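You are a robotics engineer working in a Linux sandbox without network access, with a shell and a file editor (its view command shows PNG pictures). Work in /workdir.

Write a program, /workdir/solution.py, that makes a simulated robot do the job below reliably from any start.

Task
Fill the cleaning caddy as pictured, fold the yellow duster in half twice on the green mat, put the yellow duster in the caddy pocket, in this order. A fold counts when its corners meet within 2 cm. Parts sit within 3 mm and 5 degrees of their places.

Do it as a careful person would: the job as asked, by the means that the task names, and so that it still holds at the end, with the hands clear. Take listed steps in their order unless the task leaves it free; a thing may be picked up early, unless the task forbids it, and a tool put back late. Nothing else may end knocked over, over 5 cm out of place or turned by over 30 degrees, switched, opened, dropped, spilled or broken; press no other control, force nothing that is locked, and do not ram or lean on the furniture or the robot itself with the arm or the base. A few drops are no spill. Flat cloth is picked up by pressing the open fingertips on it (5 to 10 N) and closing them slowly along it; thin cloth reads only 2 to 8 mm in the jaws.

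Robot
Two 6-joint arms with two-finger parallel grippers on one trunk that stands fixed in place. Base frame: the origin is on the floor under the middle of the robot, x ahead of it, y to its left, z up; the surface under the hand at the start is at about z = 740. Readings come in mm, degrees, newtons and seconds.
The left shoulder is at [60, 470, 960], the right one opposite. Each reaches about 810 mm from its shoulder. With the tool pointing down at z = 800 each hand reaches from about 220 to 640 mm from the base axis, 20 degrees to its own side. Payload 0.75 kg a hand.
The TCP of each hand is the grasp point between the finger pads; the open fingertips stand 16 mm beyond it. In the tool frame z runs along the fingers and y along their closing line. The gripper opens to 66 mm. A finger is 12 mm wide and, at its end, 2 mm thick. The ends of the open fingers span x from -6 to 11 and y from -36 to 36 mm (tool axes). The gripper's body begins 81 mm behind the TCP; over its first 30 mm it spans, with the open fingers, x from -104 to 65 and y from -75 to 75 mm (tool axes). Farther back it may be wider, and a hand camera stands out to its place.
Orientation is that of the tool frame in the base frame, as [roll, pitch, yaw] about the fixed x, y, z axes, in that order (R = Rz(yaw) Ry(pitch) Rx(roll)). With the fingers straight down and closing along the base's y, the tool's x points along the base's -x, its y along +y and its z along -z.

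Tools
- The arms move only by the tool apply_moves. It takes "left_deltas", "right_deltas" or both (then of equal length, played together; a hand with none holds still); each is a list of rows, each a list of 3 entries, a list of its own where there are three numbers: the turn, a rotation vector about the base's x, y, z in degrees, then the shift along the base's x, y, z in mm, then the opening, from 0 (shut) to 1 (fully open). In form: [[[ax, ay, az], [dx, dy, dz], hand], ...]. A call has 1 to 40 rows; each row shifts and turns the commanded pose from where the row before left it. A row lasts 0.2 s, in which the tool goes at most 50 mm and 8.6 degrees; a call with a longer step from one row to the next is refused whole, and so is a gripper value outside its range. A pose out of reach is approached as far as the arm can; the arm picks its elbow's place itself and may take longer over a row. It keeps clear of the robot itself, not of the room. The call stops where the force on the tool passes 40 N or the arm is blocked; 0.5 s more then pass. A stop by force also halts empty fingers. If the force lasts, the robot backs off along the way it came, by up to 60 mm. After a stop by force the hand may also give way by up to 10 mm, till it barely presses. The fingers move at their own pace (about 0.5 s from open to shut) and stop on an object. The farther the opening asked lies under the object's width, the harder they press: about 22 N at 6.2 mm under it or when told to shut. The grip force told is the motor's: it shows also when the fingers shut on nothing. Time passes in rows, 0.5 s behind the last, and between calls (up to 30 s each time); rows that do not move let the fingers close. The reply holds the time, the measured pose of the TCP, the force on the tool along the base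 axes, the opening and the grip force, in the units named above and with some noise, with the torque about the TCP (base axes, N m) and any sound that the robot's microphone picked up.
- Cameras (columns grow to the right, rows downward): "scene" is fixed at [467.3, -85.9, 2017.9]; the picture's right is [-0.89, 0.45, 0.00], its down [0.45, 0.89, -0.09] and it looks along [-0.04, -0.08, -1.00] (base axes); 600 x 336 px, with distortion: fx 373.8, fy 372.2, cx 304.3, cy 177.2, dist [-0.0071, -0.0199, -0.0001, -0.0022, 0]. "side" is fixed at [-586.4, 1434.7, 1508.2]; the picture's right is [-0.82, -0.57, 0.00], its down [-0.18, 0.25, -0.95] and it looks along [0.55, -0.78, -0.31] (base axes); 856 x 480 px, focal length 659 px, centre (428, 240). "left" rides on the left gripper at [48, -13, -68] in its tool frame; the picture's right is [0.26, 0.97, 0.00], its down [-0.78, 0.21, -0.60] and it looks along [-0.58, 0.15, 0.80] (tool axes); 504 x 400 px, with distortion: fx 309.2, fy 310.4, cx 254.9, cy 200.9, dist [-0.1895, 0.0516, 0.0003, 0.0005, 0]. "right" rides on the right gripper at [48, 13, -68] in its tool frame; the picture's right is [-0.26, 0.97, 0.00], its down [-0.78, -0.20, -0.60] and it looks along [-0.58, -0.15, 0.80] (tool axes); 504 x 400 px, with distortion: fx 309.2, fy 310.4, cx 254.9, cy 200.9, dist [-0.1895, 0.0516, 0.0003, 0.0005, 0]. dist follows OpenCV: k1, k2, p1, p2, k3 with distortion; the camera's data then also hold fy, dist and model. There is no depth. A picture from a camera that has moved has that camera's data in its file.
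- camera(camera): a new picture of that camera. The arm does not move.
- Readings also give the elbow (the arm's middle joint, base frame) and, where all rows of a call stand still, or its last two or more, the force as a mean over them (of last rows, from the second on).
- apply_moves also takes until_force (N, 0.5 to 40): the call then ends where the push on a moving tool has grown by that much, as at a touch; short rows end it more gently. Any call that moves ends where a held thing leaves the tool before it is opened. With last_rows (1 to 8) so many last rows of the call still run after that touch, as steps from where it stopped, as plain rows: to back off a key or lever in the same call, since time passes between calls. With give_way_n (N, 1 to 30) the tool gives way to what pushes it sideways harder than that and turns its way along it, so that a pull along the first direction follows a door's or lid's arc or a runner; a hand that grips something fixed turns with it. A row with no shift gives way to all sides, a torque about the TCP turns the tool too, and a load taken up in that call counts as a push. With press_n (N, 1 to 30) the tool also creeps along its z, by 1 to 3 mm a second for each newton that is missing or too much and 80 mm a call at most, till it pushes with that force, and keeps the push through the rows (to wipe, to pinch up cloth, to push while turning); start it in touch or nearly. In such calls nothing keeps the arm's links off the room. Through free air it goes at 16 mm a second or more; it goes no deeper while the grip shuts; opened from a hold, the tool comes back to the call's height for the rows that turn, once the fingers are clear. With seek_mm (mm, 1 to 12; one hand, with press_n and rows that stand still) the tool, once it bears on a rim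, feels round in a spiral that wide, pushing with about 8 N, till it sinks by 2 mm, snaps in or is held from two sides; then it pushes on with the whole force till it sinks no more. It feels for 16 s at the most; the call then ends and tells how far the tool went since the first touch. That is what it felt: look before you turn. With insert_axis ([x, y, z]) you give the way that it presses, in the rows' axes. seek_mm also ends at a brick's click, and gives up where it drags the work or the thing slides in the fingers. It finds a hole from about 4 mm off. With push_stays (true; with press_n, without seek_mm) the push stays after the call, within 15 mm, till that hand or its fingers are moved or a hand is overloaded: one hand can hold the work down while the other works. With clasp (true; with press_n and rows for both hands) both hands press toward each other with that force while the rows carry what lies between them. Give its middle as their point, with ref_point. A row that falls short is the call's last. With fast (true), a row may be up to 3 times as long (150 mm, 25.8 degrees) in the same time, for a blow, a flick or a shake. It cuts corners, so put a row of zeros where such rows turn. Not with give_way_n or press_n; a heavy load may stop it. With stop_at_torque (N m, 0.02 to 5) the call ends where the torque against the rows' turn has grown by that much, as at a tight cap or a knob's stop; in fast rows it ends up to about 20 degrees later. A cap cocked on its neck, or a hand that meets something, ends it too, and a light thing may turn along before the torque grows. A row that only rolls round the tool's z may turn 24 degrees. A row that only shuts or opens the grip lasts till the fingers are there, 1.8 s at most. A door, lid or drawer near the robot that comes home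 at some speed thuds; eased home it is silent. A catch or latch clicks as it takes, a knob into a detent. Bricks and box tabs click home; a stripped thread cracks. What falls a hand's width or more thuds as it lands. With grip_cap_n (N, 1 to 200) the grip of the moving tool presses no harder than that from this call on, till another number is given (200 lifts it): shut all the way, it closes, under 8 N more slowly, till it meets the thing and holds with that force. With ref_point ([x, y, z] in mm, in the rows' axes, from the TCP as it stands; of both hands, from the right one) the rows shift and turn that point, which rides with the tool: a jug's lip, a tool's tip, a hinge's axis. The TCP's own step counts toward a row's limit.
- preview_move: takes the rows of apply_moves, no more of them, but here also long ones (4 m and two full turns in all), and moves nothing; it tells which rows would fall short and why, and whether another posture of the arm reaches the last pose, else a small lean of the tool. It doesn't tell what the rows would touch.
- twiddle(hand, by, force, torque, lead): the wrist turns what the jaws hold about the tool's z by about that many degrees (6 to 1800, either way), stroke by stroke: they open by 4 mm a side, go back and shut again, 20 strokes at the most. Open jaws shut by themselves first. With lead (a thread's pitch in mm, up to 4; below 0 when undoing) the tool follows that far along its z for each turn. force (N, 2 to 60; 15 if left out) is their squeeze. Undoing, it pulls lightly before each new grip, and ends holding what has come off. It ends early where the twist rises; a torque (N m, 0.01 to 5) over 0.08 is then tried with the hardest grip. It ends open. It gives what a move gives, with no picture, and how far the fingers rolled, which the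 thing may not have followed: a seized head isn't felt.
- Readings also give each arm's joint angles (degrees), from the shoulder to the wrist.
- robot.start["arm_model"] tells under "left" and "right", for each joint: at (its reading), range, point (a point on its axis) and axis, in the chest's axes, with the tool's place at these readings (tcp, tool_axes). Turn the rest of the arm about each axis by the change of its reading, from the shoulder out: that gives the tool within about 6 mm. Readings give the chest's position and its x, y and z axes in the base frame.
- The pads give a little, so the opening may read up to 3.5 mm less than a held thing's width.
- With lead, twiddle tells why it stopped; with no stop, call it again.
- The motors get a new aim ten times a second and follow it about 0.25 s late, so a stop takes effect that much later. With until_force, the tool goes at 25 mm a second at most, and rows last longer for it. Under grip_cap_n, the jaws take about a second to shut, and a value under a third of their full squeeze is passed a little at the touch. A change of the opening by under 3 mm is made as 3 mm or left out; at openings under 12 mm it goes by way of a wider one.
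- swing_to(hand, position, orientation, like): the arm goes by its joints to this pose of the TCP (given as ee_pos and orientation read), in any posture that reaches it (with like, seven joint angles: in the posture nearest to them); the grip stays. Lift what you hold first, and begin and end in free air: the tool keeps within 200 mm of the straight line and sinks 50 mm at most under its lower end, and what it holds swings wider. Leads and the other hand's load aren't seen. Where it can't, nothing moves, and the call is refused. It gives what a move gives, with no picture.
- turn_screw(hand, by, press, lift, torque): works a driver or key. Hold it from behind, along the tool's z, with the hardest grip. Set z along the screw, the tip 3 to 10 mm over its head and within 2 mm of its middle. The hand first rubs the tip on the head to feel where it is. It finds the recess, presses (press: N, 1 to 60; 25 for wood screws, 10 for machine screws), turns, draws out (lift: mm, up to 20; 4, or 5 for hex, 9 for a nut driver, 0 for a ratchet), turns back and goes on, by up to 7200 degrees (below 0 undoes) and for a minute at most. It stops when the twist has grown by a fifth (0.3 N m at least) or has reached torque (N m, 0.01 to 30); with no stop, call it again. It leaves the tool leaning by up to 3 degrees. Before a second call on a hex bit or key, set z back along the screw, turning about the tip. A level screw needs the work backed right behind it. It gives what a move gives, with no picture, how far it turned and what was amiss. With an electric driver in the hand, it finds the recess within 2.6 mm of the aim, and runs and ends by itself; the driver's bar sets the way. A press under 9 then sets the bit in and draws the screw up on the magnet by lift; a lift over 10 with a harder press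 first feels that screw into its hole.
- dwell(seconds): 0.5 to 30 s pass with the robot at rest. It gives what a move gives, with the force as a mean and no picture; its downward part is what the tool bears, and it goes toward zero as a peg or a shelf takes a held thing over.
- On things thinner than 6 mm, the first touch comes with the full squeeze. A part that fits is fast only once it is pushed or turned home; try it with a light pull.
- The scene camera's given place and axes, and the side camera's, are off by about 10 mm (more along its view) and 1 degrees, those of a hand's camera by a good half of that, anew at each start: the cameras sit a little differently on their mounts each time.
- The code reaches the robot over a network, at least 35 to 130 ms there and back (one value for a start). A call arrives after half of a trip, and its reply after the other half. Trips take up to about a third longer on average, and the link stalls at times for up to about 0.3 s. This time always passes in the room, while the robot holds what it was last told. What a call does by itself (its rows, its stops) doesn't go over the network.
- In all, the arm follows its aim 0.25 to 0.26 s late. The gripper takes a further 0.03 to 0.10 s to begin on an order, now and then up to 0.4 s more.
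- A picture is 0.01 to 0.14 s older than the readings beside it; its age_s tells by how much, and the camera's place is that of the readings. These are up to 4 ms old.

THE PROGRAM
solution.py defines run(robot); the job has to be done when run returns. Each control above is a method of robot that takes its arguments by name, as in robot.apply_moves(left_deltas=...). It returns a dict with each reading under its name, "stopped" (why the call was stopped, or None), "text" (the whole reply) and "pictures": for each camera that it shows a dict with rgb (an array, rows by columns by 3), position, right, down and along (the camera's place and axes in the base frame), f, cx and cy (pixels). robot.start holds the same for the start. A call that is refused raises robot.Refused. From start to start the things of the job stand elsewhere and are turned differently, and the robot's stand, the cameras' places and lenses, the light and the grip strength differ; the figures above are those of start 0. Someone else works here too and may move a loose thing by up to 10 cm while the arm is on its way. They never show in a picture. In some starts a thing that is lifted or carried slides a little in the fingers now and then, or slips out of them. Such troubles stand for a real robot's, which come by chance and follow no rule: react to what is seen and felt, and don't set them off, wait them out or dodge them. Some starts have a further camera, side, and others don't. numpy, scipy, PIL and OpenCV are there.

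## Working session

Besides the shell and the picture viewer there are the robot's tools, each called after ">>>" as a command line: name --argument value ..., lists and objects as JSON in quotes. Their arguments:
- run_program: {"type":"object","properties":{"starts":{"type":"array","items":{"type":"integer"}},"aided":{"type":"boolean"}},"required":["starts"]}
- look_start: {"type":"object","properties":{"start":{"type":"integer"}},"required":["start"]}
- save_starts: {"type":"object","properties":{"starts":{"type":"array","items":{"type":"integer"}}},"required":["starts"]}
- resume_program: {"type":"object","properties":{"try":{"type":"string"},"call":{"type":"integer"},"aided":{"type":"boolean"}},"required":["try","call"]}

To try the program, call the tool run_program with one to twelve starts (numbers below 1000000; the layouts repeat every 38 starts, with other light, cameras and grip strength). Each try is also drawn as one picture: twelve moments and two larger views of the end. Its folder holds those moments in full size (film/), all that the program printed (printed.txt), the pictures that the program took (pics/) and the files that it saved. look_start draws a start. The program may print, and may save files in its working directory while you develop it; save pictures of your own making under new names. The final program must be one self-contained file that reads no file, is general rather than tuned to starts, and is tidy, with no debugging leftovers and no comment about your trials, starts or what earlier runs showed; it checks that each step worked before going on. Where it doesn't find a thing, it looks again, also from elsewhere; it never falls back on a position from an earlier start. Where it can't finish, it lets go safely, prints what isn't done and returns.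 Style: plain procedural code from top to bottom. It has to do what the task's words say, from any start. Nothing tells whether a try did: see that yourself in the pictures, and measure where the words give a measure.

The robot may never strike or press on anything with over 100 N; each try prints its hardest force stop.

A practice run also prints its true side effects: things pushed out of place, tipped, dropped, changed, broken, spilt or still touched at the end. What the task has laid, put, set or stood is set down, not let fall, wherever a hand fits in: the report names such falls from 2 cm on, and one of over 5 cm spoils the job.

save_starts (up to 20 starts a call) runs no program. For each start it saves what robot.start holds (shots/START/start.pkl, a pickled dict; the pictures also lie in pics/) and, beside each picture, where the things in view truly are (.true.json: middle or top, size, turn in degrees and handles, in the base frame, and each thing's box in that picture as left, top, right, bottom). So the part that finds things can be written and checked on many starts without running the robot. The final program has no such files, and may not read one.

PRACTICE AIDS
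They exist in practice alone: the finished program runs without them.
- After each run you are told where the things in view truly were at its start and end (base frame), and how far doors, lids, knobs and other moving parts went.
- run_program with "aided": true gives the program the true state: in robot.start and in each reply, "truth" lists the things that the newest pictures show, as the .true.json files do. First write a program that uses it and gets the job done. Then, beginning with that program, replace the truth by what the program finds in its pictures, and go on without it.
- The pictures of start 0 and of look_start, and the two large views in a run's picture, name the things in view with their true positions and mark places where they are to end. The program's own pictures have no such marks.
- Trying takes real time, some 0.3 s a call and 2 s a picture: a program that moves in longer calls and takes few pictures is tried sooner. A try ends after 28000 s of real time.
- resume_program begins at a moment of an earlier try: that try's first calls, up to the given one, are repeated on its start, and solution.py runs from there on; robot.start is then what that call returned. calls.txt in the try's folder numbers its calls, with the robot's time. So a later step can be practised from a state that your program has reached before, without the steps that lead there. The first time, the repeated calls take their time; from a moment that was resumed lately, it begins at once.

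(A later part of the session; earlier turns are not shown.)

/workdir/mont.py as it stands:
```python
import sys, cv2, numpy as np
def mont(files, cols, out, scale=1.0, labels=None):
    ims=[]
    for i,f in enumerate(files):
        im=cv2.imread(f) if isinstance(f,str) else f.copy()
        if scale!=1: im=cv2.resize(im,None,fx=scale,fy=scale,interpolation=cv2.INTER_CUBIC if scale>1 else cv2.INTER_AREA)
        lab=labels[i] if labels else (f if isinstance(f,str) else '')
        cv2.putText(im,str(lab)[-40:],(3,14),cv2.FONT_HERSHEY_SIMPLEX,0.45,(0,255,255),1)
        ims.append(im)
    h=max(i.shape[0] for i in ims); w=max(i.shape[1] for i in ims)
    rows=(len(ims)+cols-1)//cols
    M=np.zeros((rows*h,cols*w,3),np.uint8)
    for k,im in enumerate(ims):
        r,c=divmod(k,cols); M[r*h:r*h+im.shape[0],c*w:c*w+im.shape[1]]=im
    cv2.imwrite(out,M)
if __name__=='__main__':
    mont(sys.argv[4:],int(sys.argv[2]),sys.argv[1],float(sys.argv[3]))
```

```bash
cd /workdir; cat src/p7_handle.py; cat src/x_log.py; cat e2.py
```

```text
# ---------------------------------------------------------------- looking at parts and handling them

def middle_of(name, where):
    return where[0] + where[1][:, 2] * height_of(PARTS[name]) / 2


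def load_points(name, held):
    """Points on a held part, in the tool frame."""
    part = PARTS[name]
    if 'size' in part:
        points = box_points([-.5, -.5, 0], [.5, .5, 1], .25) * part['size']
    else:
        points = np.concatenate([ring(r, z, 8)[0] for z, r, _ in part['profile']])
    return held[0] + points @ held[1].T


def travel(bot, hand, goal, solids, load=(), gap=None, rest=0):
    """Take a hand to a pose by a free way, set its opening on the way, and let it rest for some rows."""
    path = route(bot, hand, *goal, solids, load)
    follow(bot, {hand: path + path[-1:] * rest}, None if gap is None else {hand: [min(gap / FULL_OPENING, 1)]})


def above(hand, tool, gap, solids, load=()):
    """The nearest pose over this one at which the hand is well clear of everything."""
    for rise in range(30, 200, 15):
        higher = raised(hand, *tool, tool[0][2] + rise)
        if clearance(hand, *higher, gap, solids, load) > 22:
            break
    return higher


def withdraw(bot, hand, solids, load=()):
    """Lift a hand, gently and straight up at first."""
    here = pose(bot, hand)
    first, last = (here[0] + 24 * UP, here[1]), above(hand, here, bot[hand]['gap'], solids, load)
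    follow(bot, {hand: line(hand, here, first, 6) + line(hand, first, last, 16) + [inverse(hand, *last)] * 2})


def inspect(bot, hand, target, R, distance, solids, blockers=()):
    """A picture of a target, with the tool turned about like R, from a pose that is safe and has it in sight."""
    options = sorted((abs(lean) / 15 + abs(swing) / 25 + 6 * (farther - 1), lean, swing, farther)
                     for lean in range(-48, 49, 12) for swing in range(-60, 61, 20) for farther in (1, 1.2, 1.45, 1.8))
    best = (-np.inf, None)
    for _, lean, swing, farther in options:
        p, turned = viewpoint(hand, target, distance * farther, rot_z(swing) @ R @ rot_y(lean))
        eye = p + turned @ CAMERA_AT[hand]
        if joint_room(hand, p, turned) > 3 and unit(eye - target)[2] > .55:
            sight = np.linspace(target - 15 * UP, eye, 20)[2:]
            free = min(clearance(hand, p, turned, FULL_OPENING, solids), distance_to(blockers, sight).min() + 5)
            best = max(best, (free, (p, turned)), key=lambda option: option[0])
            if free > 20:
                break
    if best[1] is None:
        raise Trouble('no place to look from')
    travel(bot, hand, best[1], solids, gap=FULL_OPENING, rest=2)
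    return look(bot, hand)


def other_parts(bot, name):
    return [s for other, where in bot['parts'].items() if other != name for s in part_solids(other, *where)]


def ground_height(bot, p):
    points = bot['ground'][0]
    nearest = points[np.argmin(norm((points - p)[:, :2]))]
    return nearest[2] if norm((nearest - p)[:2]) < 15 else TABLE


def pin_down(bot, name, views, where):
    """A standing part's exact pose near a rough one, or None if the pictures don't show it there."""
    p, R = at_height(where[0], ground_height(bot, where[0])), where[1]
    spread = [8, 8, .5, .7, .7, 10 * ('size' in PARTS[name])]
    p, R, in_sight, share = fit_part(name, views, p, R, other_parts(bot, name), spread, (12, 8, 5, 3, 2))
    score = part_score(name, views, p[None], R)[0]
    say('   pin', name, p, 'n %d share %.2f score %.2f' % (in_sight, share, score), truth_off(bot, name, p))  # DEV
    return (p, R) if in_sight > 20 and share > .5 and score > .15 else None


def seek_part(bot, name, views, low, high):
    """Search pictures for a part in an area, and note its pose if it is there."""
    score, p, R = search_part(name, views, low, high, upright_turns(name))
    where = pin_down(bot, name, views, (p, R)) if score > .15 else None
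    if where:
        bot['parts'][name] = where
    return where is not None


def survey(bot, names):
    """Look over the left part of the table, from more and more places, until these parts are found."""
    solids, views = unexplored(bot), []
    low, high = bot['mat'][:2] + [-260, -200], bot['mat'][:2] + [400, 660]
    for name in names:
        bot['parts'].pop(name, None)
    rounds = (((-110, 400), (-110, 230), (30, 270), (190, 300), (170, 420), (20, 420)), ((240, 280), (50, 150), (-100, 60), (50, 530)))
    for spots in rounds:
        for spot in spots:
            target = at_height(bot['mat'][:2] + spot, TABLE + 40)
            views.append(inspect(bot, 'left', target, tool_frame(heading(target - SHOULDER['left']), 0), 330, solids))
        for name in names:
            if name not in bot['parts']:
                seek_part(bot, name, views, low, high)
        if all(name in bot['parts'] for name in names):
            return


def in_tool_frame(view):
    return {**view, 'p': view['mount'][0], 'R': view['mount'][1], 'open': np.ones(view['rgb'].shape[:2], np.float32)}


def check_hold(bot, hand, name, held, view):
    """How a part now sits in the hand: it can slide between the pads, and swing about their closing line."""
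    if bot[hand]['gap'] < bot[hand]['width'] - 9:
        raise Trouble(f'the {name} is not in the hand')
    part, centre = PARTS[name], invert(held)[0]

    def edges_for(eye):
        points, along = part_edges(part, eye + centre)
        return points - centre, along

    p, R, in_sight, share = fit_pose([in_tool_frame(view)], edges_for, np.zeros(3), held[1],
                                     np.array([2, .3, 2, .4, 3, .4]), (14, 9, 5, 3, 2))
    say('   held', name, 'gap %.1f' % bot[hand]['gap'], p, turn_of(R @ held[1].T), 'n %d share %.2f' % (in_sight, share))  # DEV
    return p - R @ centre, R


def pick_up(bot, hand, name, ends):
    """Take a part to carry it to one of these ends; gives its pose in the hand and the end that was chosen."""
    _, grip, tool, end = plan_carry(bot, hand, name, bot['parts'][name], ends)
    if grip is None:
        raise Trouble(f'there is no way to take the {name}')
    TAG[0] = 'pick ' + name  # DEV
    view = inspect(bot, hand, middle_of(name, bot['parts'][name]), tool[1], 175, obstacles(bot), other_parts(bot, name))
    where = pin_down(bot, name, [view], bot['parts'][name])
    if where is None:
        old = bot['parts'].pop(name)[0]
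        seek_part(bot, name, [view], old[:2] - 130, old[:2] + 130)
        raise Trouble(f'the {name} is not where it was')
    bot['parts'][name] = where
    tool = best_reach(hand, name, where, grip, ROOM_TO_GRIP, obstacles(bot, name))[1]
    if tool is None:
        raise Trouble(f'the {name} is out of reach')
    gap = min(grip['width'] + ROOM_TO_GRIP, FULL_OPENING)
    travel(bot, hand, above(hand, tool, gap, obstacles(bot)), obstacles(bot), gap=gap)
    near = (tool[0] + 24 * UP, tool[1])
    follow(bot, {hand: line(hand, pose(bot, hand), near, 16) + line(hand, near, tool, 8)})
    say('   first', pose(bot, hand)[0] - tool[0])  # DEV
    settle(bot, hand, *tool, 1.5)
    say('   grip', hand, name, 'tilt %.0f' % np.degrees(np.arccos(-tool[1][2, 2])), grip['at'][0], 'off', pose(bot, hand)[0] - tool[0], bot['stopped'])  # DEV
    set_grip(bot, hand, grip['width'] - 2, 3)
    set_grip(bot, hand, 0, 2)
    held = compose(invert(pose(bot, hand)), bot['parts'].pop(name))
    bot[hand]['width'] = grip['width']
    held = centred(name, held)
    withdraw(bot, hand, obstacles(bot), load_points(name, held))
    return held, end


def centred(name, held):
    """A part's pose once the pads have pushed it into the middle and squared it up with themselves."""
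    p, R = held
    axis = unit(R[:, 2] * [1, 0, 1])
    across = np.array([0., 1., 0.])
    square = np.c_[np.cross(across, axis), across, axis]
    turns = [square @ rot_z(angle) for angle in (0, 90, 180, 270)]
    R_new = max(turns, key=lambda t: np.trace(t.T @ R)) if 'size' in PARTS[name] else square
    height = -p @ R[:, 2]
    return (p + R[:, 2] * height) * [1, 0, 1] - axis * height, R_new


def tool_for(hand, name, held, where, solids):
    """The tool's best pose for having a held part at a pose."""
    grip = {'at': invert(held), 'width': PARTS[name]['width']}
    tool = best_reach(hand, name, (where[0] + 4 * UP, where[1]), grip, ROOM_TO_LET_GO, solids)[1]
    if tool is None:
        raise Trouble(f'the {name} cannot be put there as it is held')
    return tool[0] - 4 * UP, tool[1]


def aligned(name, held, where, R):
    """The tool's pose, turned as nearly like R as can be, for having a held part at a pose."""
    M = where[1].T @ R @ held[1]
    angle = np.degrees(np.arctan2(M[1, 0] - M[0, 1], M[0, 0] + M[1, 1]))
    spin = rot_z(180 * np.round(angle / 180) if 'size' in PARTS[name] else angle)
    return compose((where[0], where[1] @ spin), invert(held))


def hover(bot, hand, name, held, where, height):
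    """Carry a part to a little above a pose and take a picture there."""
    solids, load = obstacles(bot), load_points(name, held)
    tool = tool_for(hand, name, held, where, solids)
    over = above(hand, tool, bot[hand]['gap'], solids, load)
    low = (tool[0] + height * UP, tool[1])
    path = route(bot, hand, *over, solids, load) + line(hand, over, low, 12)
    follow(bot, {hand: path + path[-1:] * 2})
    return look(bot, hand)


def let_go(bot, hand, name, where, room):
    bot['parts'][name] = where
    bot[hand]['grip'] = (bot[hand]['gap'] - 3) / FULL_OPENING
    set_grip(bot, hand, bot[hand]['gap'] + 1 + room, 3)
    withdraw(bot, hand, obstacles(bot))


def set_down(bot, hand, name, held, where):
    TAG[0] = 'set ' + name  # DEV
    held = check_hold(bot, hand, name, held, hover(bot, hand, name, held, where, 25))
    p, R = aligned(name, held, where, pose(bot, hand)[1])
    follow(bot, {hand: line(hand, pose(bot, hand), (p + 6 * UP, R), 8) + line(hand, (p + 6 * UP, R), (p - 2 * UP, R), 2)})
    say('   set', name, where[0], 'off', pose(bot, hand)[0] - p, bot[hand]['force'], bot['stopped'])  # DEV
    let_go(bot, hand, name, where, ROOM_TO_GRIP)


def insert(bot, name, held):
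    hand = 'right'
    TAG[0] = 'insert ' + name  # DEV
    view = hover(bot, hand, name, held, seat(bot['caddy'], name), HOLE_DEPTH + 12)
    held = check_hold(bot, hand, name, held, view)
    blockers = other_parts(bot, name) + part_solids(name, *compose(pose(bot, hand), held))
    p, R, in_sight, share = fit_caddy([view], bot['caddy'], bot['filled'], blockers, (2, 2, .7, .1, .1, .5), (6, 4, 3, 2))
    say('   caddy', seat((p, R), name)[0] - seat(bot['caddy'], name)[0], 'n %d share %.2f' % (in_sight, share))  # DEV
    p, R = aligned(name, held, seat((p, R), name), pose(bot, hand)[1])
    miss = OFFSET[0] * rot_z(np.random.uniform(0, 360))[:, 0]  # DEV
    p = p + miss  # DEV
    rim = p + (HOLE_DEPTH + 3) * UP
    move(bot, hand, rim, R, 4)
    say('   rim off', pose(bot, hand)[0] - rim, 'miss', miss)  # DEV
    settle(bot, hand, rim, R, .7)
    say('   settled', pose(bot, hand)[0] - rim)  # DEV
    move(bot, hand, p + (HOLE_DEPTH - 7) * UP, R, 2)
    p = p - miss  # DEV
    say('   in?', pose(bot, hand)[0] - p, bot[hand]['force'], bot['stopped'])  # DEV
    if pose(bot, hand)[0][2] - p[2] > HOLE_DEPTH - 4:
        reply = bot['robot'].apply_moves(right_deltas=[[[0, 0, 0], [0, 0, 0], 0]] * 3, press_n=6, seek_mm=5, insert_axis=[0, 0, -1])
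        note_readings(bot, reply)
        say('   SEEK', pose(bot, hand)[0] - p, bot[hand]['force'], bot['stopped'], [l for l in reply['text'].split('\n') if not l.startswith(('left', 'right', 'chest', 'clock'))][:3])  # DEV
        anchor(bot, hand)
        say('   anchored', pose(bot, hand)[0] - p, bot[hand]['force'])  # DEV
        check_hold(bot, hand, name, held, look(bot, hand))  # DEV
    here = pose(bot, hand)
    move(bot, hand, at_height(here[0], p[2] - 1.5), here[1], 4)
    say('   down', pose(bot, hand)[0] - p, bot[hand]['force'], bot['stopped'])  # DEV
    look(bot, hand)  # DEV
    let_go(bot, hand, name, seat(bot['caddy'], name), ROOM_TO_LET_GO)
    bot['filled'].append(name)
    look(bot, hand)  # DEV
    say('   END', TRUTH[name]['foot_top_z'], truth_off(bot, name, seat(bot['caddy'], name)[0]), TRUTH['cleaning caddy']['centre'])  # DEV


def stow(bot, name):
    """Bring a part to its hole: with the right hand alone, or by way of a place that both hands reach."""
    home = [(0, seat(bot['caddy'], name))]
    if plan_carry(bot, 'right', name, bot['parts'][name], home)[0] > 5:
        held, place = pick_up(bot, 'left', name, meeting_places(bot, name))
        set_down(bot, 'left', name, held, place)
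    park(bot, ['left'], obstacles(bot))
    insert(bot, name, pick_up(bot, 'right', name, home)[0])


def get_bearings(bot):
    """Calibrate the arms and the cameras, and find the mat, the leaflet, the caddy and the parts."""
    bot.update(leaflet=behind_mat(np.array([400., 0, 0])), parts={}, filled=[])
    park(bot, HANDS, unexplored(bot))
    TAG[0] = 'scene'  # DEV
    scene = look(bot, 'scene')
    bot['mat'] = find_mat([scene])
    bot['leaflet'], views = behind_mat(bot['mat']), []
    TAG[0] = 'mat'  # DEV
    for hand in HANDS:
        target = at_height(bot['mat'], MAT_TOP) + [-30, -SENSE[hand] * 50, 0]
        for p, R in most_varied(hand, viewpoints(hand, target, (300, 460), unexplored(bot), .75), 10):
            views.append(look_from(bot, hand, p, R, unexplored(bot)))
        park(bot, [hand], unexplored(bot))
    balance_colours(bot, views + [scene])
    misfit = calibrate(bot, views, bot['mat'])
    align_scene_camera(bot, scene)
    find_ground(bot, scene)
    bot['leaflet'] = fit_leaflet(views + [scene], fit_leaflet([scene], behind_mat(bot['mat'])))
    score, caddy = search_caddy(scene, [])
    say('cal %.2f' % np.median(misfit), bot['mat'], 'leaflet', bot['leaflet'][0], 'caddy %.2f' % score)  # DEV
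    target = caddy[0] + caddy[1] @ [0, 95, 0]
    TAG[0] = 'caddy'  # DEV
    views = [inspect(bot, 'right', target, tool_frame(heading(target - SHOULDER['right']), 10, roll), 250, unexplored(bot))
             for roll in (-50, 50)]
    *bot['caddy'], in_sight, share = fit_caddy(views, fit_caddy([scene], caddy, [], reaches=(3, 2))[:2], [])
    say('caddy', bot['caddy'][0], in_sight, share, truth_off(bot, 'cleaning caddy', bot['caddy'][0]))  # DEV
    TAG[0] = 'survey'  # DEV
    survey(bot, list(PARTS))


# ---- development harness (not part of the final program)
import pickle, traceback, time
LOG = []
TRUTH = {}
np.set_printoptions(precision=1, suppress=True, linewidth=200)


class Spy:
    def __init__(self, robot):
        self.robot, self.start, self.Refused, self.clock, self.n = robot, robot.start, robot.Refused, 0, 0
        TRUTH.update({t['name']: t for t in robot.start.get('truth', [])})

    def __getattr__(self, name):
        def call(**kw):
            r = getattr(self.robot, name)(**kw)
            self.n += 1
            for t in r.get('truth', []):
                o = TRUTH.get(t['name'])
                if o and 'centre' in t and t['name'] in (*PARTS, 'cleaning caddy', 'yellow duster') and BOT and t['name'] not in TAG[0]:
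                    if norm(np.subtract(t['centre'], o['centre'])) > 4:
                        say('!! MOVED', t['name'], o['centre'], t['centre'], t.get('tilt'), 'during', name, TAG[0])
            TRUTH.update({t['name']: t for t in r.get('truth', [])})
            self.clock = r.get('clock', self.clock)
            e = dict(call=name, n=self.n, kw=kw, reply={k: v for k, v in r.items() if k != 'text'}, clock=self.clock, tag=TAG[0])
            if BOT:
                e['bot'] = {h: {k: np.copy(v) for k, v in BOT[0][h].items() if k in ('aim', 'errors', 'gap', 'lead')} for h in HANDS}
                e['mat'] = BOT[0].get('mat')
                e['state'] = pickle.dumps({k: v for k, v in BOT[0].items() if k not in ('robot', 'ground')})
            LOG.append(e)
            return r
        return call


TAG, BOT, OFFSET = [''], [], [0]
import os
START = int(os.getcwd().split('start')[-1].split('_')[0]) if 'start' in os.getcwd() else -1


def say(*a):
    with open('say.txt', 'a') as f:
        print('[%d %.0fs]' % (BOT[0]['robot'].n, BOT[0]['robot'].clock), *a, file=f)


def run(robot):
    bot = wake(Spy(robot))
    BOT.append(bot)
    try:
        experiment(bot)
    except Exception:
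        say(traceback.format_exc())
        print(traceback.format_exc()[-400:])
    finally:
        pickle.dump({k: v for k, v in bot.items() if k != 'robot'}, open('bot.pkl', 'wb'))
        pickle.dump(LOG, open('log.pkl', 'wb'))


def truth_off(bot, name, p):
    if name not in TRUTH or 'green mat' not in TRUTH:
        return ''
    c = at_height(bot['mat'], 0) + rot_z(bot['mat'][2]) @ (np.array(TRUTH[name]['centre'], float) - at_height(TRUTH['green mat']['top'], 0))
    return 'TRUTH %s tilt %s' % (np.round((p - c)[:2], 1), TRUTH[name].get('tilt'))
def experiment(bot):
    OFFSET[0] = 2.5 * (START % 2)
    get_bearings(bot)
    for name in PARTS:
        say('==', name)
        for attempt in range(3):
            try:
                if name not in bot['parts']:
                    park(bot, ['right'], obstacles(bot))
                    survey(bot, [name])
                if name not in bot['parts']:
                    print('LOST', name); return
                stow(bot, name)
                break
            except Trouble as t:
                say('TROUBLE', t); print('TROUBLE', t)
                if min(bot[h]['grip'] for h in HANDS) < .05:
                    look(bot, 'left'); look(bot, 'right'); return
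    park(bot, HANDS, obstacles(bot))
```

```bash
cd /workdir; cat src/p3_room.py src/p4_parts.py
```

```text
# ---------------------------------------------------------------- keeping clear of things

def box_points(low, high, spacing):
    axes = [np.linspace(a, b, int(np.ceil((b - a) / spacing)) + 1) for a, b in zip(low, high)]
    points = np.stack(np.meshgrid(*axes), -1).reshape(-1, 3)
    return points[np.any((points == low) | (points == high), 1)]


def finger_points(gap):
    """Points on both fingers, in the tool frame."""
    back = np.array([0., 6, 12, 20, 28, 37, 46, 56, 66, 80])
    low, high = np.maximum(-3.5 - .3 * back, -24), np.minimum(8.5 + .3 * back, 30)
    return np.concatenate([np.c_[low + (high - low) * along, side * (gap / 2 + out * (2 + .28 * back)), 16 - back]
                           for side in (-1, 1) for out in (0, 1) for along in (0, .5, 1)])


def body_points(hand):
    """Points on the gripper's rail, motor and cameras and on the wrist, in the tool frame."""
    camera = CAMERA_AT[hand] + [4, 0, -6]
    return np.concatenate([box_points([-20, -75, -108], [20, 75, -81], 15), box_points(camera - 14, camera + 14, 14),
                           box_points([-104, -24, -140], [-50, 24, -88], 18),
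                           box_points([-30, -32, -230], [30, 32, -110], 32)])


BODY = {hand: body_points(hand) for hand in HANDS}


def solid(centre, half, R=np.eye(3), is_round=False):
    return {'centre': np.array(centre, float), 'half': np.array(half, float), 'R': R, 'round': is_round}


def distance_to(solids, points):
    """How far each point is from the nearest of these boxes and cylinders."""
    least = np.full(points.shape[:-1], np.inf)
    for s in solids:
        local = np.abs((points - s['centre']) @ s['R'])
        if s['round']:
            local = np.stack([norm(local[..., :2]), 0 * local[..., 1], local[..., 2]], -1)
        over = local - s['half']
        least = np.minimum(least, norm(np.maximum(over, 0)) + np.minimum(over.max(-1), 0))
    return least


def furniture(bot):
    """The table, the robot's own stand, the leaflet behind the mat, and the synthesizer's end of the table."""
    foot, frame = bot['leaflet']
    return [solid([500, 0, TABLE - 500], [2000, 2000, 500]), solid([0, 0, 640], [192, 800, 200]),
            solid(foot + frame @ [146, 0, 96], [84, 212, 153], frame @ rot_y(30)),
            solid(foot + frame @ [20, 1000, 0], [260, 290, 80], frame)]


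def clearance(hand, p, R, gap, solids, load=()):
    points = np.concatenate([finger_points(gap), BODY[hand], np.reshape(load, (-1, 3))])
    return distance_to(solids, p + points @ R.T).min()


def path_clearance(hand, path, gap, solids, load=()):
    points = np.concatenate([finger_points(gap), BODY[hand], np.reshape(load, (-1, 3))])
    return distance_to(solids, np.array([p + points @ R.T for p, R in (forward(hand, q) for q in path)])).min()


def raised(hand, p, R, z):
    """The pose lifted to a height, and drawn towards the shoulder as far as the arm's reach demands."""
    p = at_height(p, max(p[2], z))
    for _ in range(40):
        if inverse(hand, p, R)[2] >= JOINT_LOW[2] - 1:
            break
        p = p + 5 * unit(at_height(SHOULDER[hand], p[2]) - p)
    return p, R


def route(bot, hand, p, R, solids, load=(), margin=20., pace=28.):
    """Joint angles that take a hand to a pose: directly if the way is free, else up, over and down."""
    here, goal, gap = pose(bot, hand), (p, R), bot[hand]['gap']
    margin = min(margin, *(clearance(hand, *end, gap, solids, load) - 1.5 for end in (here, goal)))
    best = (-np.inf, None)
    for z, back in ((0, 0), (880, 0), (920, 0), (960, 0), (1000, 0), (1000, 70), (1060, 70), (1060, 160)):
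        first, last = (raised(hand, end[0] + back * unit(at_height(SHOULDER[hand] - end[0], 0)), end[1], z)
                       for end in (here, goal))
        path = arc(hand, inverse(hand, *first), inverse(hand, *last), pace)
        if z:
            path = line(hand, here, first, pace) + path + line(hand, last, goal, pace)
        free = path_clearance(hand, path, gap, solids, load)
        if free > best[0]:
            best = (free, path)
        if free >= margin:
            break
    return best[1]


def unexplored(bot):
    """What the hands keep clear of while they don't know yet what stands on the table."""
    return furniture(bot) + [solid([500, 0, TABLE], [2000, 2000, 115])]


def park(bot, hands, solids):
    """Draw hands back to their own side, out of the other hand's way and out of the scene camera's view."""
    paths = {}
    for hand in hands:
        side = -SENSE[hand]
        paths[hand] = route(bot, hand, SHOULDER[hand] + [210, side * 150, 60], tool_frame(side * 35), solids)
    follow(bot, paths)


def viewpoint(hand, target, distance, R):
    """The pose with this turn of the tool at which its camera sees the target just above the open fingertips."""
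    return target - R @ (CAMERA_AT[hand] + distance * turn(CAMERA_TURN[hand]) @ unit(np.array([0, -.2, 1]))), R


def viewpoints(hand, target, distances, solids, steepness=.7, count=600, margin=25):
    """Poses within reach and clear of things from which a hand's camera looks down on the target."""
    rng, found = np.random.default_rng(0), []
    for _ in range(count):
        towards = heading(target - SHOULDER[hand]) + rng.uniform(-50, 50)
        R = tool_frame(towards, rng.uniform(-30, 60), rng.uniform(-170, 170))
        p, R = viewpoint(hand, target, rng.uniform(*distances), R)
        if (-unit(target - p - R @ CAMERA_AT[hand])[2] > steepness and joint_room(hand, p, R) > 5
                and clearance(hand, p, R, FULL_OPENING, solids) > margin):
            found.append((p, R))
    return found


def most_varied(hand, poses, count):
    """So many of the poses, as different in their joint angles as can be, in an order that is short to travel."""
    q = np.array([inverse(hand, *candidate) for candidate in poses]) / [25, 25, 35, 40, 30, 80]
    chosen = [int(np.argmin(q[:, 5]))]
    while len(chosen) < min(count, len(poses)):
        chosen.append(int(np.argmax(norm(q[:, None] - q[chosen]).min(1))))
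    return [poses[i] for i in sorted(chosen, key=lambda i: q[i, 5])]


def look_from(bot, hand, p, R, solids):
    path = route(bot, hand, p, R, solids)
    follow(bot, {hand: path + path[-1:] * 2}, {hand: [bot[hand]['grip']]})
    return look(bot, hand)


# ---------------------------------------------------------------- the parts, and finding them

# A colour is the middle and the tolerance of log(red / green), log(blue / green) and log(brightness).
COLOURS = {'red': ((1.2, -.25, -.2), (.35, .25, .7)), 'blue': ((-.33, .57, -.4), (.25, .27, .7)),
           'teal': ((-.92, -.12, -.35), (.3, .14, .7)), 'green': ((-.66, -.78, -.55), (.3, .22, .6)),
           'purple': ((.6, .58, -.45), (.27, .32, .7)), 'orange': ((.68, -1.08, .05), (.22, .32, .55)),
           'brown': ((.52, -.68, -.55), (.13, .18, .4)), 'bristle': ((.25, -.28, -.95), (.14, .17, .4)),
           'black': ((.05, -.02, -1.55), (.22, .25, .5)), 'white': ((.07, -.12, .05), (.11, .15, .55))}

# In the leaflet's order. A round part has a profile of (height, radius, colour from there up), a box a size.
# Its place is in the caddy's frame, and hold gives the lowest and highest point at which to grip it.
PARTS = {
    'key polish bottle': {'place': (-19, 145.5), 'hold': (42, 56), 'width': 40, 'profile': [
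        (0, 20, 'blue'), (63, 20, 'white'), (68, 19.6, 'white'), (74, 16, 'white'), (78, 10.5, 'blue'), (96, 10.5, None)]},
    'contact spray can': {'place': (-72, 145.5), 'hold': (44, 90), 'width': 35, 'profile': [
        (0, 17.5, 'red'), (77, 17.5, None), (105, 17.3, None)]},
    'key brush': {'place': (76, 145.5), 'hold': (76, 80), 'width': 27, 'profile': [
        (0, 12, 'brown'), (42, 12, 'brown'), (46, 10, None), (60, 10, 'bristle'), (82, 13.5, 'bristle'), (92, 6, None)]},
    'swab tube': {'place': (31, 145.5), 'hold': (42, 76), 'width': 30, 'profile': [(0, 15, 'teal'), (85, 15, None)]},
    'fader grease pot': {'place': (-16, 87.5), 'hold': (38, 43), 'width': 43, 'profile': [
        (0, 21.5, 'purple'), (46, 21.5, None)]},
    'head cleaner bottle': {'place': (-74, 89.5), 'hold': (38, 43), 'width': 27, 'profile': [
        (0, 13.5, 'green'), (42, 13.5, 'white'), (47, 13, 'white'), (54, 7.7, 'green'), (70, 7.7, None)]},
    'dust blower': {'place': (56, 89.5), 'hold': (40, 48), 'width': 44, 'profile': [
        (0, 17.5, 'black'), (21, 17.5, 'black'), (32, 22, 'black'), (50, 22, 'black'), (63, 16, 'black'),
        (73, 6, 'white'), (108, 2, None)]},
    'screen wipes pack': {'place': (60, 40.5), 'hold': (40, 52), 'width': 20, 'size': (50, 20, 60), 'colour': 'orange'},
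    'cleaning cassette box': {'place': (-40, 39.5), 'hold': (42, 58), 'width': 14, 'size': (102, 14, 66), 'colour': 'white'},
}


def height_of(part):
    return part['size'][2] if 'size' in part else part['profile'][-1][0]


def part_solids(name, p, R):
    """A part with the middle of its foot at p, as boxes and cylinders."""
    part = PARTS[name]
    if 'size' in part:
        return [solid(p + R[:, 2] * part['size'][2] / 2, np.array(part['size']) / 2, R)]
    return [solid(p + R[:, 2] * (low[0] + high[0]) / 2, [max(low[1], high[1]), np.inf, (high[0] - low[0]) / 2], R, True)
            for low, high in zip(part['profile'], part['profile'][1:])]


def depth_in(part, points):
    """Roughly how deep points in a part's own frame lie inside it."""
    z = points[..., 2]
    if 'size' in part:
        sideways = np.min(np.array(part['size'][:2]) / 2 - np.abs(points[..., :2]), -1)
    else:
        heights, radii, _ = zip(*part['profile'])
        sideways = np.interp(z, heights, radii) - norm(points[..., :2])
    return np.minimum(sideways, np.minimum(z, height_of(part) - z))


def ring(radius, z, count):
    angles = np.arange(count) * 2 * np.pi / count
    out = np.c_[np.cos(angles), np.sin(angles), 0 * angles]
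    return out * radius + UP * z, np.cross(UP, out)


def segment(a, b, spacing):
    a, b = np.array(a, float), np.array(b, float)
    count = max(1, int(norm(b - a) / spacing))
    return a + (b - a) * (np.arange(count)[:, None] + .5) / count, np.tile(unit(b - a), (count, 1))


def rectangle(x, y, z, half, spacing):
    corners = [(x + a * half[0], y + b * half[1], z) for a, b in ((-1, -1), (1, -1), (1, 1), (-1, 1))]
    return [segment(corners[i - 1], corners[i], spacing) for i in range(4)]


def joined(edges):
    return np.concatenate([e[0] for e in edges]), np.concatenate([e[1] for e in edges])


def part_edges(part, eye):
    """Points on the edges that a part shows to an eye, and the edges' directions there, all in its own frame."""
    if 'size' in part:
        half, height = np.array(part['size'][:2]) / 2, part['size'][2]
        edges = rectangle(0, 0, 0, half, 4) + rectangle(0, 0, height, half, 3)
        edges += [segment([*half * (a, b), 0], [*half * (a, b), height], 3) for a in (-1, 1) for b in (-1, 1)]
    else:
        profile = part['profile']
        edges = [ring(r, z, int(2 * r) + 4) for i, (z, r, colour) in enumerate(profile)
                 if i in (0, len(profile) - 1) or colour != profile[i - 1][2]]
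        for (z0, r0, _), (z1, r1, _) in zip(profile, profile[1:]):
            grazing = (r0 + (r1 - r0) / (z1 - z0) * (eye[2] - z0)) / norm(eye[:2])
            for side in (-1, 1) if abs(grazing) < 1 else ():
                out = rot_z(heading(eye) + side * np.degrees(np.arccos(grazing)))[:, 0]
                edges.append(segment(out * r0 + UP * z0, out * r1 + UP * z1, 3))
    points, along = joined(edges)
    sight = points[:, None] + unit(eye - points)[:, None] * np.arange(1.5, 80, 2.5)[:, None]
    shown = depth_in(part, sight).max(1) < .15
    return points[shown], along[shown]


def part_patches(part, eye):
    """Points on a part that face an eye, their colours, and points just beside it, all in its own frame."""
    height = height_of(part)
    if 'size' in part:
        size = np.array(part['size'])
        points = box_points([-.85, -.7, .1], [.85, .7, .92], .55) * size * [.5, .5, 1]
        colours = [part['colour']] * len(points)
    else:
        points, colours, last = [], [], None
        for (z0, r0, colour), (z1, r1, _) in zip(part['profile'], part['profile'][1:]):
            last = colour
            for t in (np.arange(max(1, (z1 - z0) // 10)) + .5) / max(1, (z1 - z0) // 10) if colour else ():
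                for angle in (-50, 0, 50):
                    points.append(rot_z(heading(eye) + angle) @ [r0 + (r1 - r0) * t, 0, z0 + (z1 - z0) * t])
                    colours.append(colour)
        top = ring(.6 * part['profile'][-1][1], height, 5)[0] if last and eye[2] > height else []
        points, colours = np.array(points + list(top)), colours + [last] * len(top)
        sight = points[:, None] + unit(eye - points)[:, None] * np.arange(2, 80, 3)[:, None]
        shown = depth_in(part, sight).max(1) < .3
        points, colours = points[shown], [c for c, s in zip(colours, shown) if s]
    rim, along = (a[::3] for a in part_edges(part, eye))
    towards = unit(eye - rim)
    beside = np.concatenate([rim + side * 5 * unit(np.cross(along, towards)) for side in (-1, 1)])
    sight = beside[:, None] + unit(eye - beside)[:, None] * np.arange(-110, 110, 3)[:, None]
    return points, colours, beside[depth_in(part, sight).max(1) < -2.5]


def unhidden(view):
    """1 where a picture shows the room, 0 where it shows the camera's own fingers."""
    if 'open' not in view:
        height, width = view['rgb'].shape[:2]
        view['open'] = np.ones((height, width), np.float32)
        if view['camera'] in HANDS:
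            pixels = ground((1.5, 1.5), (width, height), 4, 0).transpose(1, 0, 2)[..., :2]
            mount = view['mount']
            directions = rays(view, pixels) @ mount[1].T
            free, gap = np.ones(len(directions), bool), view['gap'] / 2
            for side in (-1, 1):
                planes = np.array([[0, 0, 1, 18.5], [-1, 0, .29, 9], [1, 0, .33, 15],
                                   [0, -side, 0, 1 - gap], [0, side, .3, gap + 8.5]])
                rate, room = directions @ planes[:, :3].T, planes[:, 3] - planes[:, :3] @ mount[0]
                crossing = room / np.where(np.abs(rate) < 1e-9, 1e-9, rate)
                free &= np.where(rate < 0, crossing, 0).max(1) > np.where(rate >= 0, crossing, 1e9).min(1)
            small = cv2.erode(free.reshape(pixels.shape[:2]).astype(np.float32), np.ones((3, 3)))
            view['open'] = cv2.resize(small, (width, height))
    return view['open']


def likeness(view, colour):
    """How well each pixel of a picture matches a colour, from 0 to 1."""
    if colour not in view:
        rgb = view['rgb'] + 6
        features = np.log(np.dstack([rgb[..., 0] / rgb[..., 1], rgb[..., 2] / rgb[..., 1], rgb.max(-1) / 156]))
        middle, tolerance = COLOURS[colour]
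        view[colour] = (unhidden(view) / (1 + norm((features - middle) / tolerance / 1.25) ** 4)).astype(np.float32)
    return view[colour]


def part_score(name, views, places, R):
    """How well pictures show a part turned by R at each of these places: about 0 for not at all, 1 for perfectly."""
    total, weight = np.zeros(len(places)), np.zeros(len(places))
    for view in views:
        points, colours, beside = part_patches(PARTS[name], (view['p'] - places.mean(0)) @ R)
        pixels = project(view, places[:, None] + points @ R.T)
        around = project(view, places[:, None] + beside @ R.T)
        seen = sample(unhidden(view), pixels).mean(1)
        for colour in set(colours):
            mine = np.array(colours) == colour
            total += sample(likeness(view, colour), pixels[:, mine]).sum(1) / len(points)
            total -= seen * mine.mean() * sample(likeness(view, colour), around).mean(1)
        weight += seen
    return total / (weight + .3)


def search_part(name, views, low, high, turns):
    """The score and pose of the best match for a part in an area, turned in one of these ways."""
    part, best = PARTS[name], (0, None, None)
    colour = part['colour'] if 'size' in part else part['profile'][0][2]
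    grid = ground(low, high, 5., 0).reshape(-1, 3)
    for R in turns:
        lift = -min((solid_['centre'][2] - np.abs(R[2]) @ np.where(np.isinf(solid_['half']), solid_['half'][0], solid_['half']))
                    for solid_ in part_solids(name, np.zeros(3), R))
        places = grid + UP * (TABLE + 1 + lift)
        core = places + R[:, 2] * min(30, .6 * height_of(part))
        hint = sum(sample(cv2.blur(likeness(view, colour), (5, 5)), project(view, core)) for view in views)
        likely = np.flatnonzero(hint > max(.1, .35 * hint.max()))
        cells = np.floor(places[likely, :2] / 80) @ [1, 1000]
        for cell in np.unique(cells):
            group = places[likely[cells == cell]]
            scores = part_score(name, views, group, R)
            if scores.max() > best[0]:
                best = (scores.max(), group[scores.argmax()], R)
    return best


def upright_turns(name):
    return [rot_z(angle) for angle in (range(0, 180, 10) if 'size' in PARTS[name] else [0])]


def measure_edges(view, points, along, reach, solids):
    """For points on a thing's edges: the pixel of the nearest clear edge, the normal there, and if there is one."""
    pixels = project(view, points)
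    normals = unit(project(view, points + .3 * along) - pixels)[:, ::-1] * [1, -1]
    across = np.arange(-reach - 1.5, reach + 1.51, .5)
    lines = pixels[:, None] + normals[:, None] * across[:, None]
    colours = np.sqrt(sample(view['rgb'], lines))
    contrast, across = norm(colours[:, 4:] - colours[:, :-4]), across[2:-2]
    peak = np.argmax(contrast * (1 - .4 * (across / (reach + .5)) ** 2), 1)
    inner = np.clip(peak, 1, len(across) - 2)
    before, top, after = (contrast[np.arange(len(points)), inner + i] for i in (-1, 0, 1))
    offset = across[inner] + np.clip(.25 * (before - after) / np.minimum(before - 2 * top + after, -1e-6), -.6, .6)
    sight = points[:, None] + unit(view['p'] - points)[:, None] * np.arange(6, 170, 7)[:, None]
    visible = (sample(unhidden(view), lines).min(1) > .9) & (distance_to(solids, sight).min(1) > 3)
    return pixels + normals * offset[:, None], normals, visible & (peak == inner) & (top > .35), visible


def fit_pose(views, edges_for, p, R, spread, reaches, solids=()):
    """Move a pose until a thing's edges lie on the pictures' edges.

    The spread says how far it may shift along, and turn about, the base's axes. Also gives the number of
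    points that are in sight and the share of them that found their edge.
    """
    x, spread = np.zeros(6), np.maximum(spread, 1e-3)
    for reach in reaches:
        now, turned, found, in_sight = p + x[:3], turn(x[3:]) @ R, [], 0
        for view in views:
            points, along = edges_for((view['p'] - now) @ turned)
            pixels, normals, good, visible = measure_edges(view, now + points @ turned.T, along @ turned.T, reach, solids)
            found.append((view, points[good], pixels[good], normals[good]))
            in_sight += visible.sum()

        def misfit(x):
            return np.concatenate([np.sum((project(view, p + x[:3] + points @ (turn(x[3:]) @ R).T) - pixels) * normals, 1)
                                   for view, points, pixels, normals in found])

        for tolerance in (reach / 2, reach / 3, reach / 4):
            x = refine(misfit, x, np.zeros(6), spread, tolerance, 1.5)
    return p + x[:3], turn(x[3:]) @ R, in_sight, np.sum(np.abs(misfit(x)) < 1.2) / max(in_sight, 1)


def fit_part(name, views, p, R, solids=(), spread=None, reaches=(8, 5, 3, 2)):
    if spread is None:
        spread = [10, 10, 1.5, 0, 0, 10 * ('size' in PARTS[name])]
    return fit_pose(views, lambda eye: part_edges(PARTS[name], eye), p, R, np.array(spread, float), reaches, solids)
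```

```bash
cd /workdir; cat src/p5_caddy.py src/p6_plan.py; cat dev.py
```

```text
# ---------------------------------------------------------------- the caddy and its leaflet

# The caddy's frame has its origin in the middle of its top, and y runs from the pocket to the holes.
CADDY_HALF, CADDY_HEIGHT, HOLE_DEPTH, HOLE_PLAY = np.array([100., 173.5]), 26., 20., .75
POCKET, POCKET_HALF = np.array([0., -73.5, -HOLE_DEPTH]), 94.


def hole_half(part):
    return HOLE_PLAY + (np.array(part['size'][:2]) / 2 if 'size' in part else np.full(2, part['profile'][0][1]))


def seat(caddy, name):
    """The pose of a part that stands in its hole."""
    return caddy[0] + caddy[1] @ [*PARTS[name]['place'], -HOLE_DEPTH], caddy[1]


def caddy_solids(caddy):
    p, R = caddy
    return [solid(p + R @ [x, y, -13], [dx, dy, 13], R)
            for x, y, dx, dy in ((0, 97, 100, 76.5), (-97, 0, 3, 173.5), (97, 0, 3, 173.5), (0, -170.5, 100, 3))]


def caddy_edges(eye, filled):
    """The rims of the empty holes, the colour tags, and those sides of the top whose flank an eye doesn't see."""
    edges = [edge for edge in rectangle(0, 0, 0, CADDY_HALF, 8) if np.cross(edge[1][0], UP) @ (eye - edge[0][0]) < 0]
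    for name, part in PARTS.items():
        (x, y), half = part['place'], hole_half(part)
        edges += rectangle(x, y - half[1] - 4.5, 0, (7.1, 2.6), 3.5)
        if name not in filled and 'size' in part:
            edges += rectangle(x, y, 0, half, 5)
        elif name not in filled:
            points, along = ring(half[0], 0, 24)
            edges.append((points + [x, y, 0], along))
    return joined(edges)


def search_caddy(view, filled):
    """The score, up to 1, and the pose of what looks most like the caddy: dark wood with darker holes and a word."""
    grid = ground((100, -950), (1000, 250), 5., TABLE + CADDY_HEIGHT)
    pixels = project(view, grid)
    seen, rgb = sample(unhidden(view), pixels), sample(view['rgb'], pixels)
    light = np.log(rgb.sum(-1) + 30)
    nearby = cv2.GaussianBlur(seen * light, (0, 0), 8) / (cv2.GaussianBlur(seen, (0, 0), 8) + 1e-6)
    light = np.where(seen > .9, light, nearby)
    wooden = np.clip(cv2.blur(seen * (rgb[..., 0] > 1.35 * rgb[..., 2]) * ~is_duster(rgb), (40, 40)) * 1.5, 0, 1)
    around = ground((-220, -220), (221, 221), 5., 0)
    best = (0, None)
    for angle in range(0, 360, 5):
        local = (around @ rot_z(angle))[..., :2]
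        outside = np.max(np.abs(local) - CADDY_HALF, -1)
        word = np.max(np.abs(local - POCKET[:2]) - [56, 10], -1)
        contrasts = [((outside > 5) & (outside < 22), (outside > -16) & (outside < 0), .4),
                     (word < 0, (word > 10) & (word < 30), .3)]
        holes = [norm(local - part['place']) - hole_half(part)[0]
                 for name, part in PARTS.items() if name not in filled and 'profile' in part]
        if len(holes) > 2:
            holes = np.min(holes, 0)
            contrasts.append(((holes > 2) & (holes < 8), holes < 0, .3))
        scores = [np.tanh(cv2.filter2D(light, -1, np.float32(bright / bright.sum() - dark / dark.sum())) / full)
                  for bright, dark, full in contrasts]
        score = wooden * (np.mean(scores, 0) + np.min(scores, 0)) / 2
        if score.max() > best[0]:
            best = (score.max(), (grid[np.unravel_index(score.argmax(), score.shape)], rot_z(angle)))
    return best


def fit_caddy(views, caddy, filled, solids=(), spread=(10, 10, 1, .2, .2, 3), reaches=(10, 7, 5, 3, 2)):
    return fit_pose(views, lambda eye: caddy_edges(eye, filled), *caddy, np.array(spread, float), reaches, solids)


def behind_mat(mat):
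    """Roughly the pose of the middle of the leaflet's foot."""
    return at_height(mat, TABLE) + rot_z(mat[2]) @ [187, 0, 0], rot_z(mat[2])


def fit_leaflet(views, leaflet):
    corners = [(0, -210, 7), (0, 210, 7), (149, 210, 265), (149, -210, 265)]
    edges = joined([segment(corners[i - 1], corners[i], 8) for i in range(4)])
    return fit_pose(views, lambda eye: edges, *leaflet, np.array([6, 15, 0, 0, 0, 1.5]), (18, 12, 8, 4, 2))[:2]


# ---------------------------------------------------------------- choosing how to hold a part

PAD = np.array([2.5, 0., 0.])
ROOM_TO_GRIP, ROOM_TO_LET_GO = 18., 8.
CLOTH_TOP, CLOTH_COST = MAT_TOP + 2, 1.5


def obstacles(bot, but=None):
    parts = [s for name, where in bot['parts'].items() if name != but for s in part_solids(name, *where)]
    return furniture(bot) + caddy_solids(bot['caddy']) + parts


def grips_on(name):
    """Ways to hold a part: the tool's pose in the part's frame, the width between the pads, and a cost."""
    part, found = PARTS[name], []
    sides = [(0, part['width'], [0])]
    if 'size' in part:
        sides = [(0, part['size'][1], np.linspace(-1, 1, 3) * (part['size'][0] / 2 - 17))]
        sides += [(90, part['size'][0], [0])] if part['size'][0] < FULL_OPENING - 10 else []
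    for towards, width, offsets in sides:
        for tilt in (-30, -15, 0, 10, 20, 30, 40, 50, 58):
            for height in np.linspace(*part['hold'], 2 + (np.ptp(part['hold']) > 25)):
                for offset in list(offsets) + [-6] * (tilt > 45):
                    R = tool_frame(towards, tilt)
                    p = np.array([offset, 0, height]) - R @ PAD
                    if distance_to(part_solids(name, np.zeros(3), np.eye(3)), p + BODY['right'] @ R.T).min() > 7:
                        cost = (tilt / 35) ** 2 + (tilt < 0) + height / 80 + abs(offset) / 20 + towards / 90
                        found.append({'at': (p, R), 'width': width, 'cost': cost})
    return sorted(found, key=lambda grip: grip['cost'])


def spins_of(name):
    """The turns about its own axis that leave a part as it is."""
    return [(np.zeros(3), rot_z(angle)) for angle in range(0, 360, 180 if 'size' in PARTS[name] else 15)]


def strain(hand, p, R):
    """A cost for the posture at a pose and just above it; infinite where the arm can't take them."""
    room = min(joint_room(hand, p, R), joint_room(hand, p + 30 * UP, R) + 2)
    if room < 2:
        return np.inf
    q = inverse(hand, p, R)
    return 8 / room + (q[3] / 70) ** 2 + (q[5] / 170) ** 2


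def crowding(hand, p, R, gap, solids):
    """A cost for how near the hand passes to things on its way straight down to a pose."""
    points = np.concatenate([finger_points(gap), BODY[hand]]) @ R.T
    near = [s for s in solids if distance_to([s], p) < 280]
    free = distance_to(near, np.array([raised(hand, p, R, p[2] + rise)[0] + points for rise in (0, 25, 55)])).min()
    return np.inf if free < 1.5 else 8 / min(free, 20) - .4


def best_reach(hand, name, where, grip, room, solids):
    """The lowest cost of holding a part at this pose with this grip, and the tool's pose for that."""
    poses = [compose(compose(where, spin), grip['at']) for spin in spins_of(name)]
    best = (np.inf, None)
    for cost, i in sorted((strain(hand, *candidate), i) for i, candidate in enumerate(poses)):
        if cost >= best[0]:
            break
        cost += crowding(hand, *poses[i], min(grip['width'] + room, FULL_OPENING), solids)
        if cost < best[0]:
            best = (cost, poses[i])
    return best


def plan_carry(bot, hand, name, start, ends):
    """The cheapest way for a hand to carry a part to one of these (cost, pose) ends: cost, grip, tool's pose, end."""
    solids, best = obstacles(bot, name), (np.inf, None, None, None)
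    for grip in grips_on(name):
        if grip['cost'] >= best[0]:
            break
        cost, tool = best_reach(hand, name, start, grip, ROOM_TO_GRIP, solids)
        for extra, end in ends:
            so_far = grip['cost'] + cost + extra
            if so_far < best[0]:
                total = so_far + best_reach(hand, name, end, grip, ROOM_TO_LET_GO, solids)[0]
                if total < best[0]:
                    best = (total, grip, tool, end)
    return best


def find_ground(bot, view):
    """Points between the arms, each with its height and the radius of the even surface around it."""
    grid = ground(bot['mat'][:2] - [215, 400], bot['mat'][:2] + [180, 400], 4., MAT_TOP)
    rgb, radius = sample(view['rgb'], project(view, grid)), np.zeros(grid.shape[:2])
    on_mat = np.max(np.abs((grid - at_height(bot['mat'], 0)) @ rot_z(bot['mat'][2]))[..., :2] - MAT_HALF, -1) < 0
    cloth = cv2.morphologyEx(np.uint8(is_duster(rgb)), cv2.MORPH_CLOSE, np.ones((7, 7))) > 0
    for z, even in ((TABLE, ~on_mat & ~cloth), (MAT_TOP, on_mat & ~cloth), (CLOTH_TOP, cloth)):
        grid[even, 2] = z
        radius += 4 * cv2.distanceTransform(np.pad(np.uint8(even), 1), cv2.DIST_L2, 5)[1:-1, 1:-1]
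    bot['ground'] = grid[::3, ::3].reshape(-1, 3), radius[::3, ::3].ravel()


def meeting_places(bot, name):
    """Free poses for a part within both arms' reach, each with the cost of taking it on from there to its hole."""
    part, (points, radius) = PARTS[name], bot['ground']
    size = norm(hole_half(part)) if 'size' in part else hole_half(part)[0]
    free = distance_to(obstacles(bot, name)[1:], points + 20 * UP) - size
    far = np.max([norm((points - SHOULDER[hand])[:, :2]) for hand in HANDS], 0)
    rank = np.where((radius > size + 6) & (free > 35), np.maximum(far, 570) - np.minimum(free, 90), np.inf)
    rank += CLOTH_COST * 50 * (points[:, 2] > MAT_TOP)
    ends = []
    while len(ends) < 8 and np.isfinite(rank.min()):
        p = points[rank.argmin()]
        rank[norm(points - p) < 45] = np.inf
        for angle in (0, 45, 90, 135) if 'size' in part else [0]:
            cost = plan_carry(bot, 'right', name, (p, rot_z(angle)), [(0, seat(bot['caddy'], name))])[0]
            ends.append((cost + CLOTH_COST * (p[2] > MAT_TOP), (p, rot_z(angle))))
    return sorted(ends, key=lambda end: end[0])
"""offline helpers: exec the src parts into one namespace"""
import glob,pickle,json,sys,numpy as np,cv2
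np.set_printoptions(precision=2,suppress=True,linewidth=200)
for f in sorted(glob.glob('/workdir/src/p*.py')): exec(compile(open(f).read(),f,'exec'),globals())
from mont import mont
def fakebot():
    return {'gains':{},**{h:dict(errors=0*ERROR_SPREAD,gap=66.) for h in HANDS}}
def bgr(v): return np.clip(v['rgb'][...,::-1],0,255).astype(np.uint8).copy()
def dots(im,uv,col=(0,0,255),s=1,r=1):
    for u in np.asarray(uv).reshape(-1,2):
        if np.all(np.abs(u)<3000): cv2.circle(im,(int(round((u[0]+.5)*s*16-8)),int(round((u[1]+.5)*s*16-8))),int(r*16),col,-1,cv2.LINE_AA,4)
    return im
def shot(s,cam='scene'):
    st=pickle.load(open(f'/workdir/shots/{s}/start.pkl','rb'))
    T={}
    for c in ('scene','left','right','side'):
        try:
            for t in json.load(open(f'/workdir/shots/{s}/pics/000_{c}.true.json'))['things']: T[t['name']]=t
        except FileNotFoundError: pass
    return (view_of(fakebot(),cam,st['pictures'][cam]) if cam in st['pictures'] else None),T
def load(run):
    """views (with calibration as it was at the end) and truth of a logged run"""
    L=pickle.load(open(f'/workdir/runs/{run}/log.pkl','rb')); bot=fakebot(); V=[]; T={}
    for e in L:
        if 'bot' in e:
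            for h in HANDS: bot[h]['errors']=np.r_[e['bot'][h]['errors'],np.zeros(5)][:17]
            bot['mat']=e['mat']
    for e in L:
        for t in e['reply'].get('truth',[]): T.setdefault(t['name'],t)
        if e['call']=='camera':
            c=e['kw']['camera']
            for h in HANDS: bot[h]['gap']=float(e['bot'][h]['gap'])
            v=view_of(bot,c,e['reply']['pictures'][c]); v['tag']=e['tag']; v['n']=e['n']; v['truth']={t['name']:t for t in e['reply'].get('truth',[])}; V.append(v)
    return bot,V,T,L
def load8(s):
    """run 008 recalibrated with the present code (cached)"""
    import os
    bot,V,T,L=load(f'008_start{s}'); f=f'/workdir/v/cal8_{s}.pkl'
    if not os.path.exists(f):
        calibrate(bot,[v for v in V if v['tag']=='mat'],bot['mat']); pickle.dump(bot,open(f,'wb'))
    bot=pickle.load(open(f,'rb')); bot['gains']={}
    for v in V:
        if v['camera'] in HANDS: place_camera(v,bot[v['camera']]['errors'])
    return bot,V,T
NAMES=['contact spray can','key polish bottle','swab tube','key brush','head cleaner bottle','fader grease pot','dust blower','cleaning cassette box','screen wipes pack']
def to_cal(bot,T,c):
    """truth point -> calibrated frame"""
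    return at_height(bot['mat'],0)+rot_z(bot['mat'][2])@(np.array(c,float)-at_height(T['green mat']['top'],0))
def views9(run,tags=None):
    """views of a logged run with the state at the time"""
    L=pickle.load(open(f'/workdir/runs/{run}/log.pkl','rb')); V=[]; last=None
    for e in L:
        if e['call']=='camera' and (tags is None or e['tag'].startswith(tags)):
            bot=pickle.loads(e['state']); c=e['kw']['camera']
            v=view_of(bot,c,e['reply']['pictures'][c]); v.update(tag=e['tag'],n=e['n'],bot=bot,truth={t['name']:t for t in e['reply'].get('truth',[])}); V.append(v)
    return V
def say(*a): pass
def truth_off(*a): return ''
TAG=['']
```

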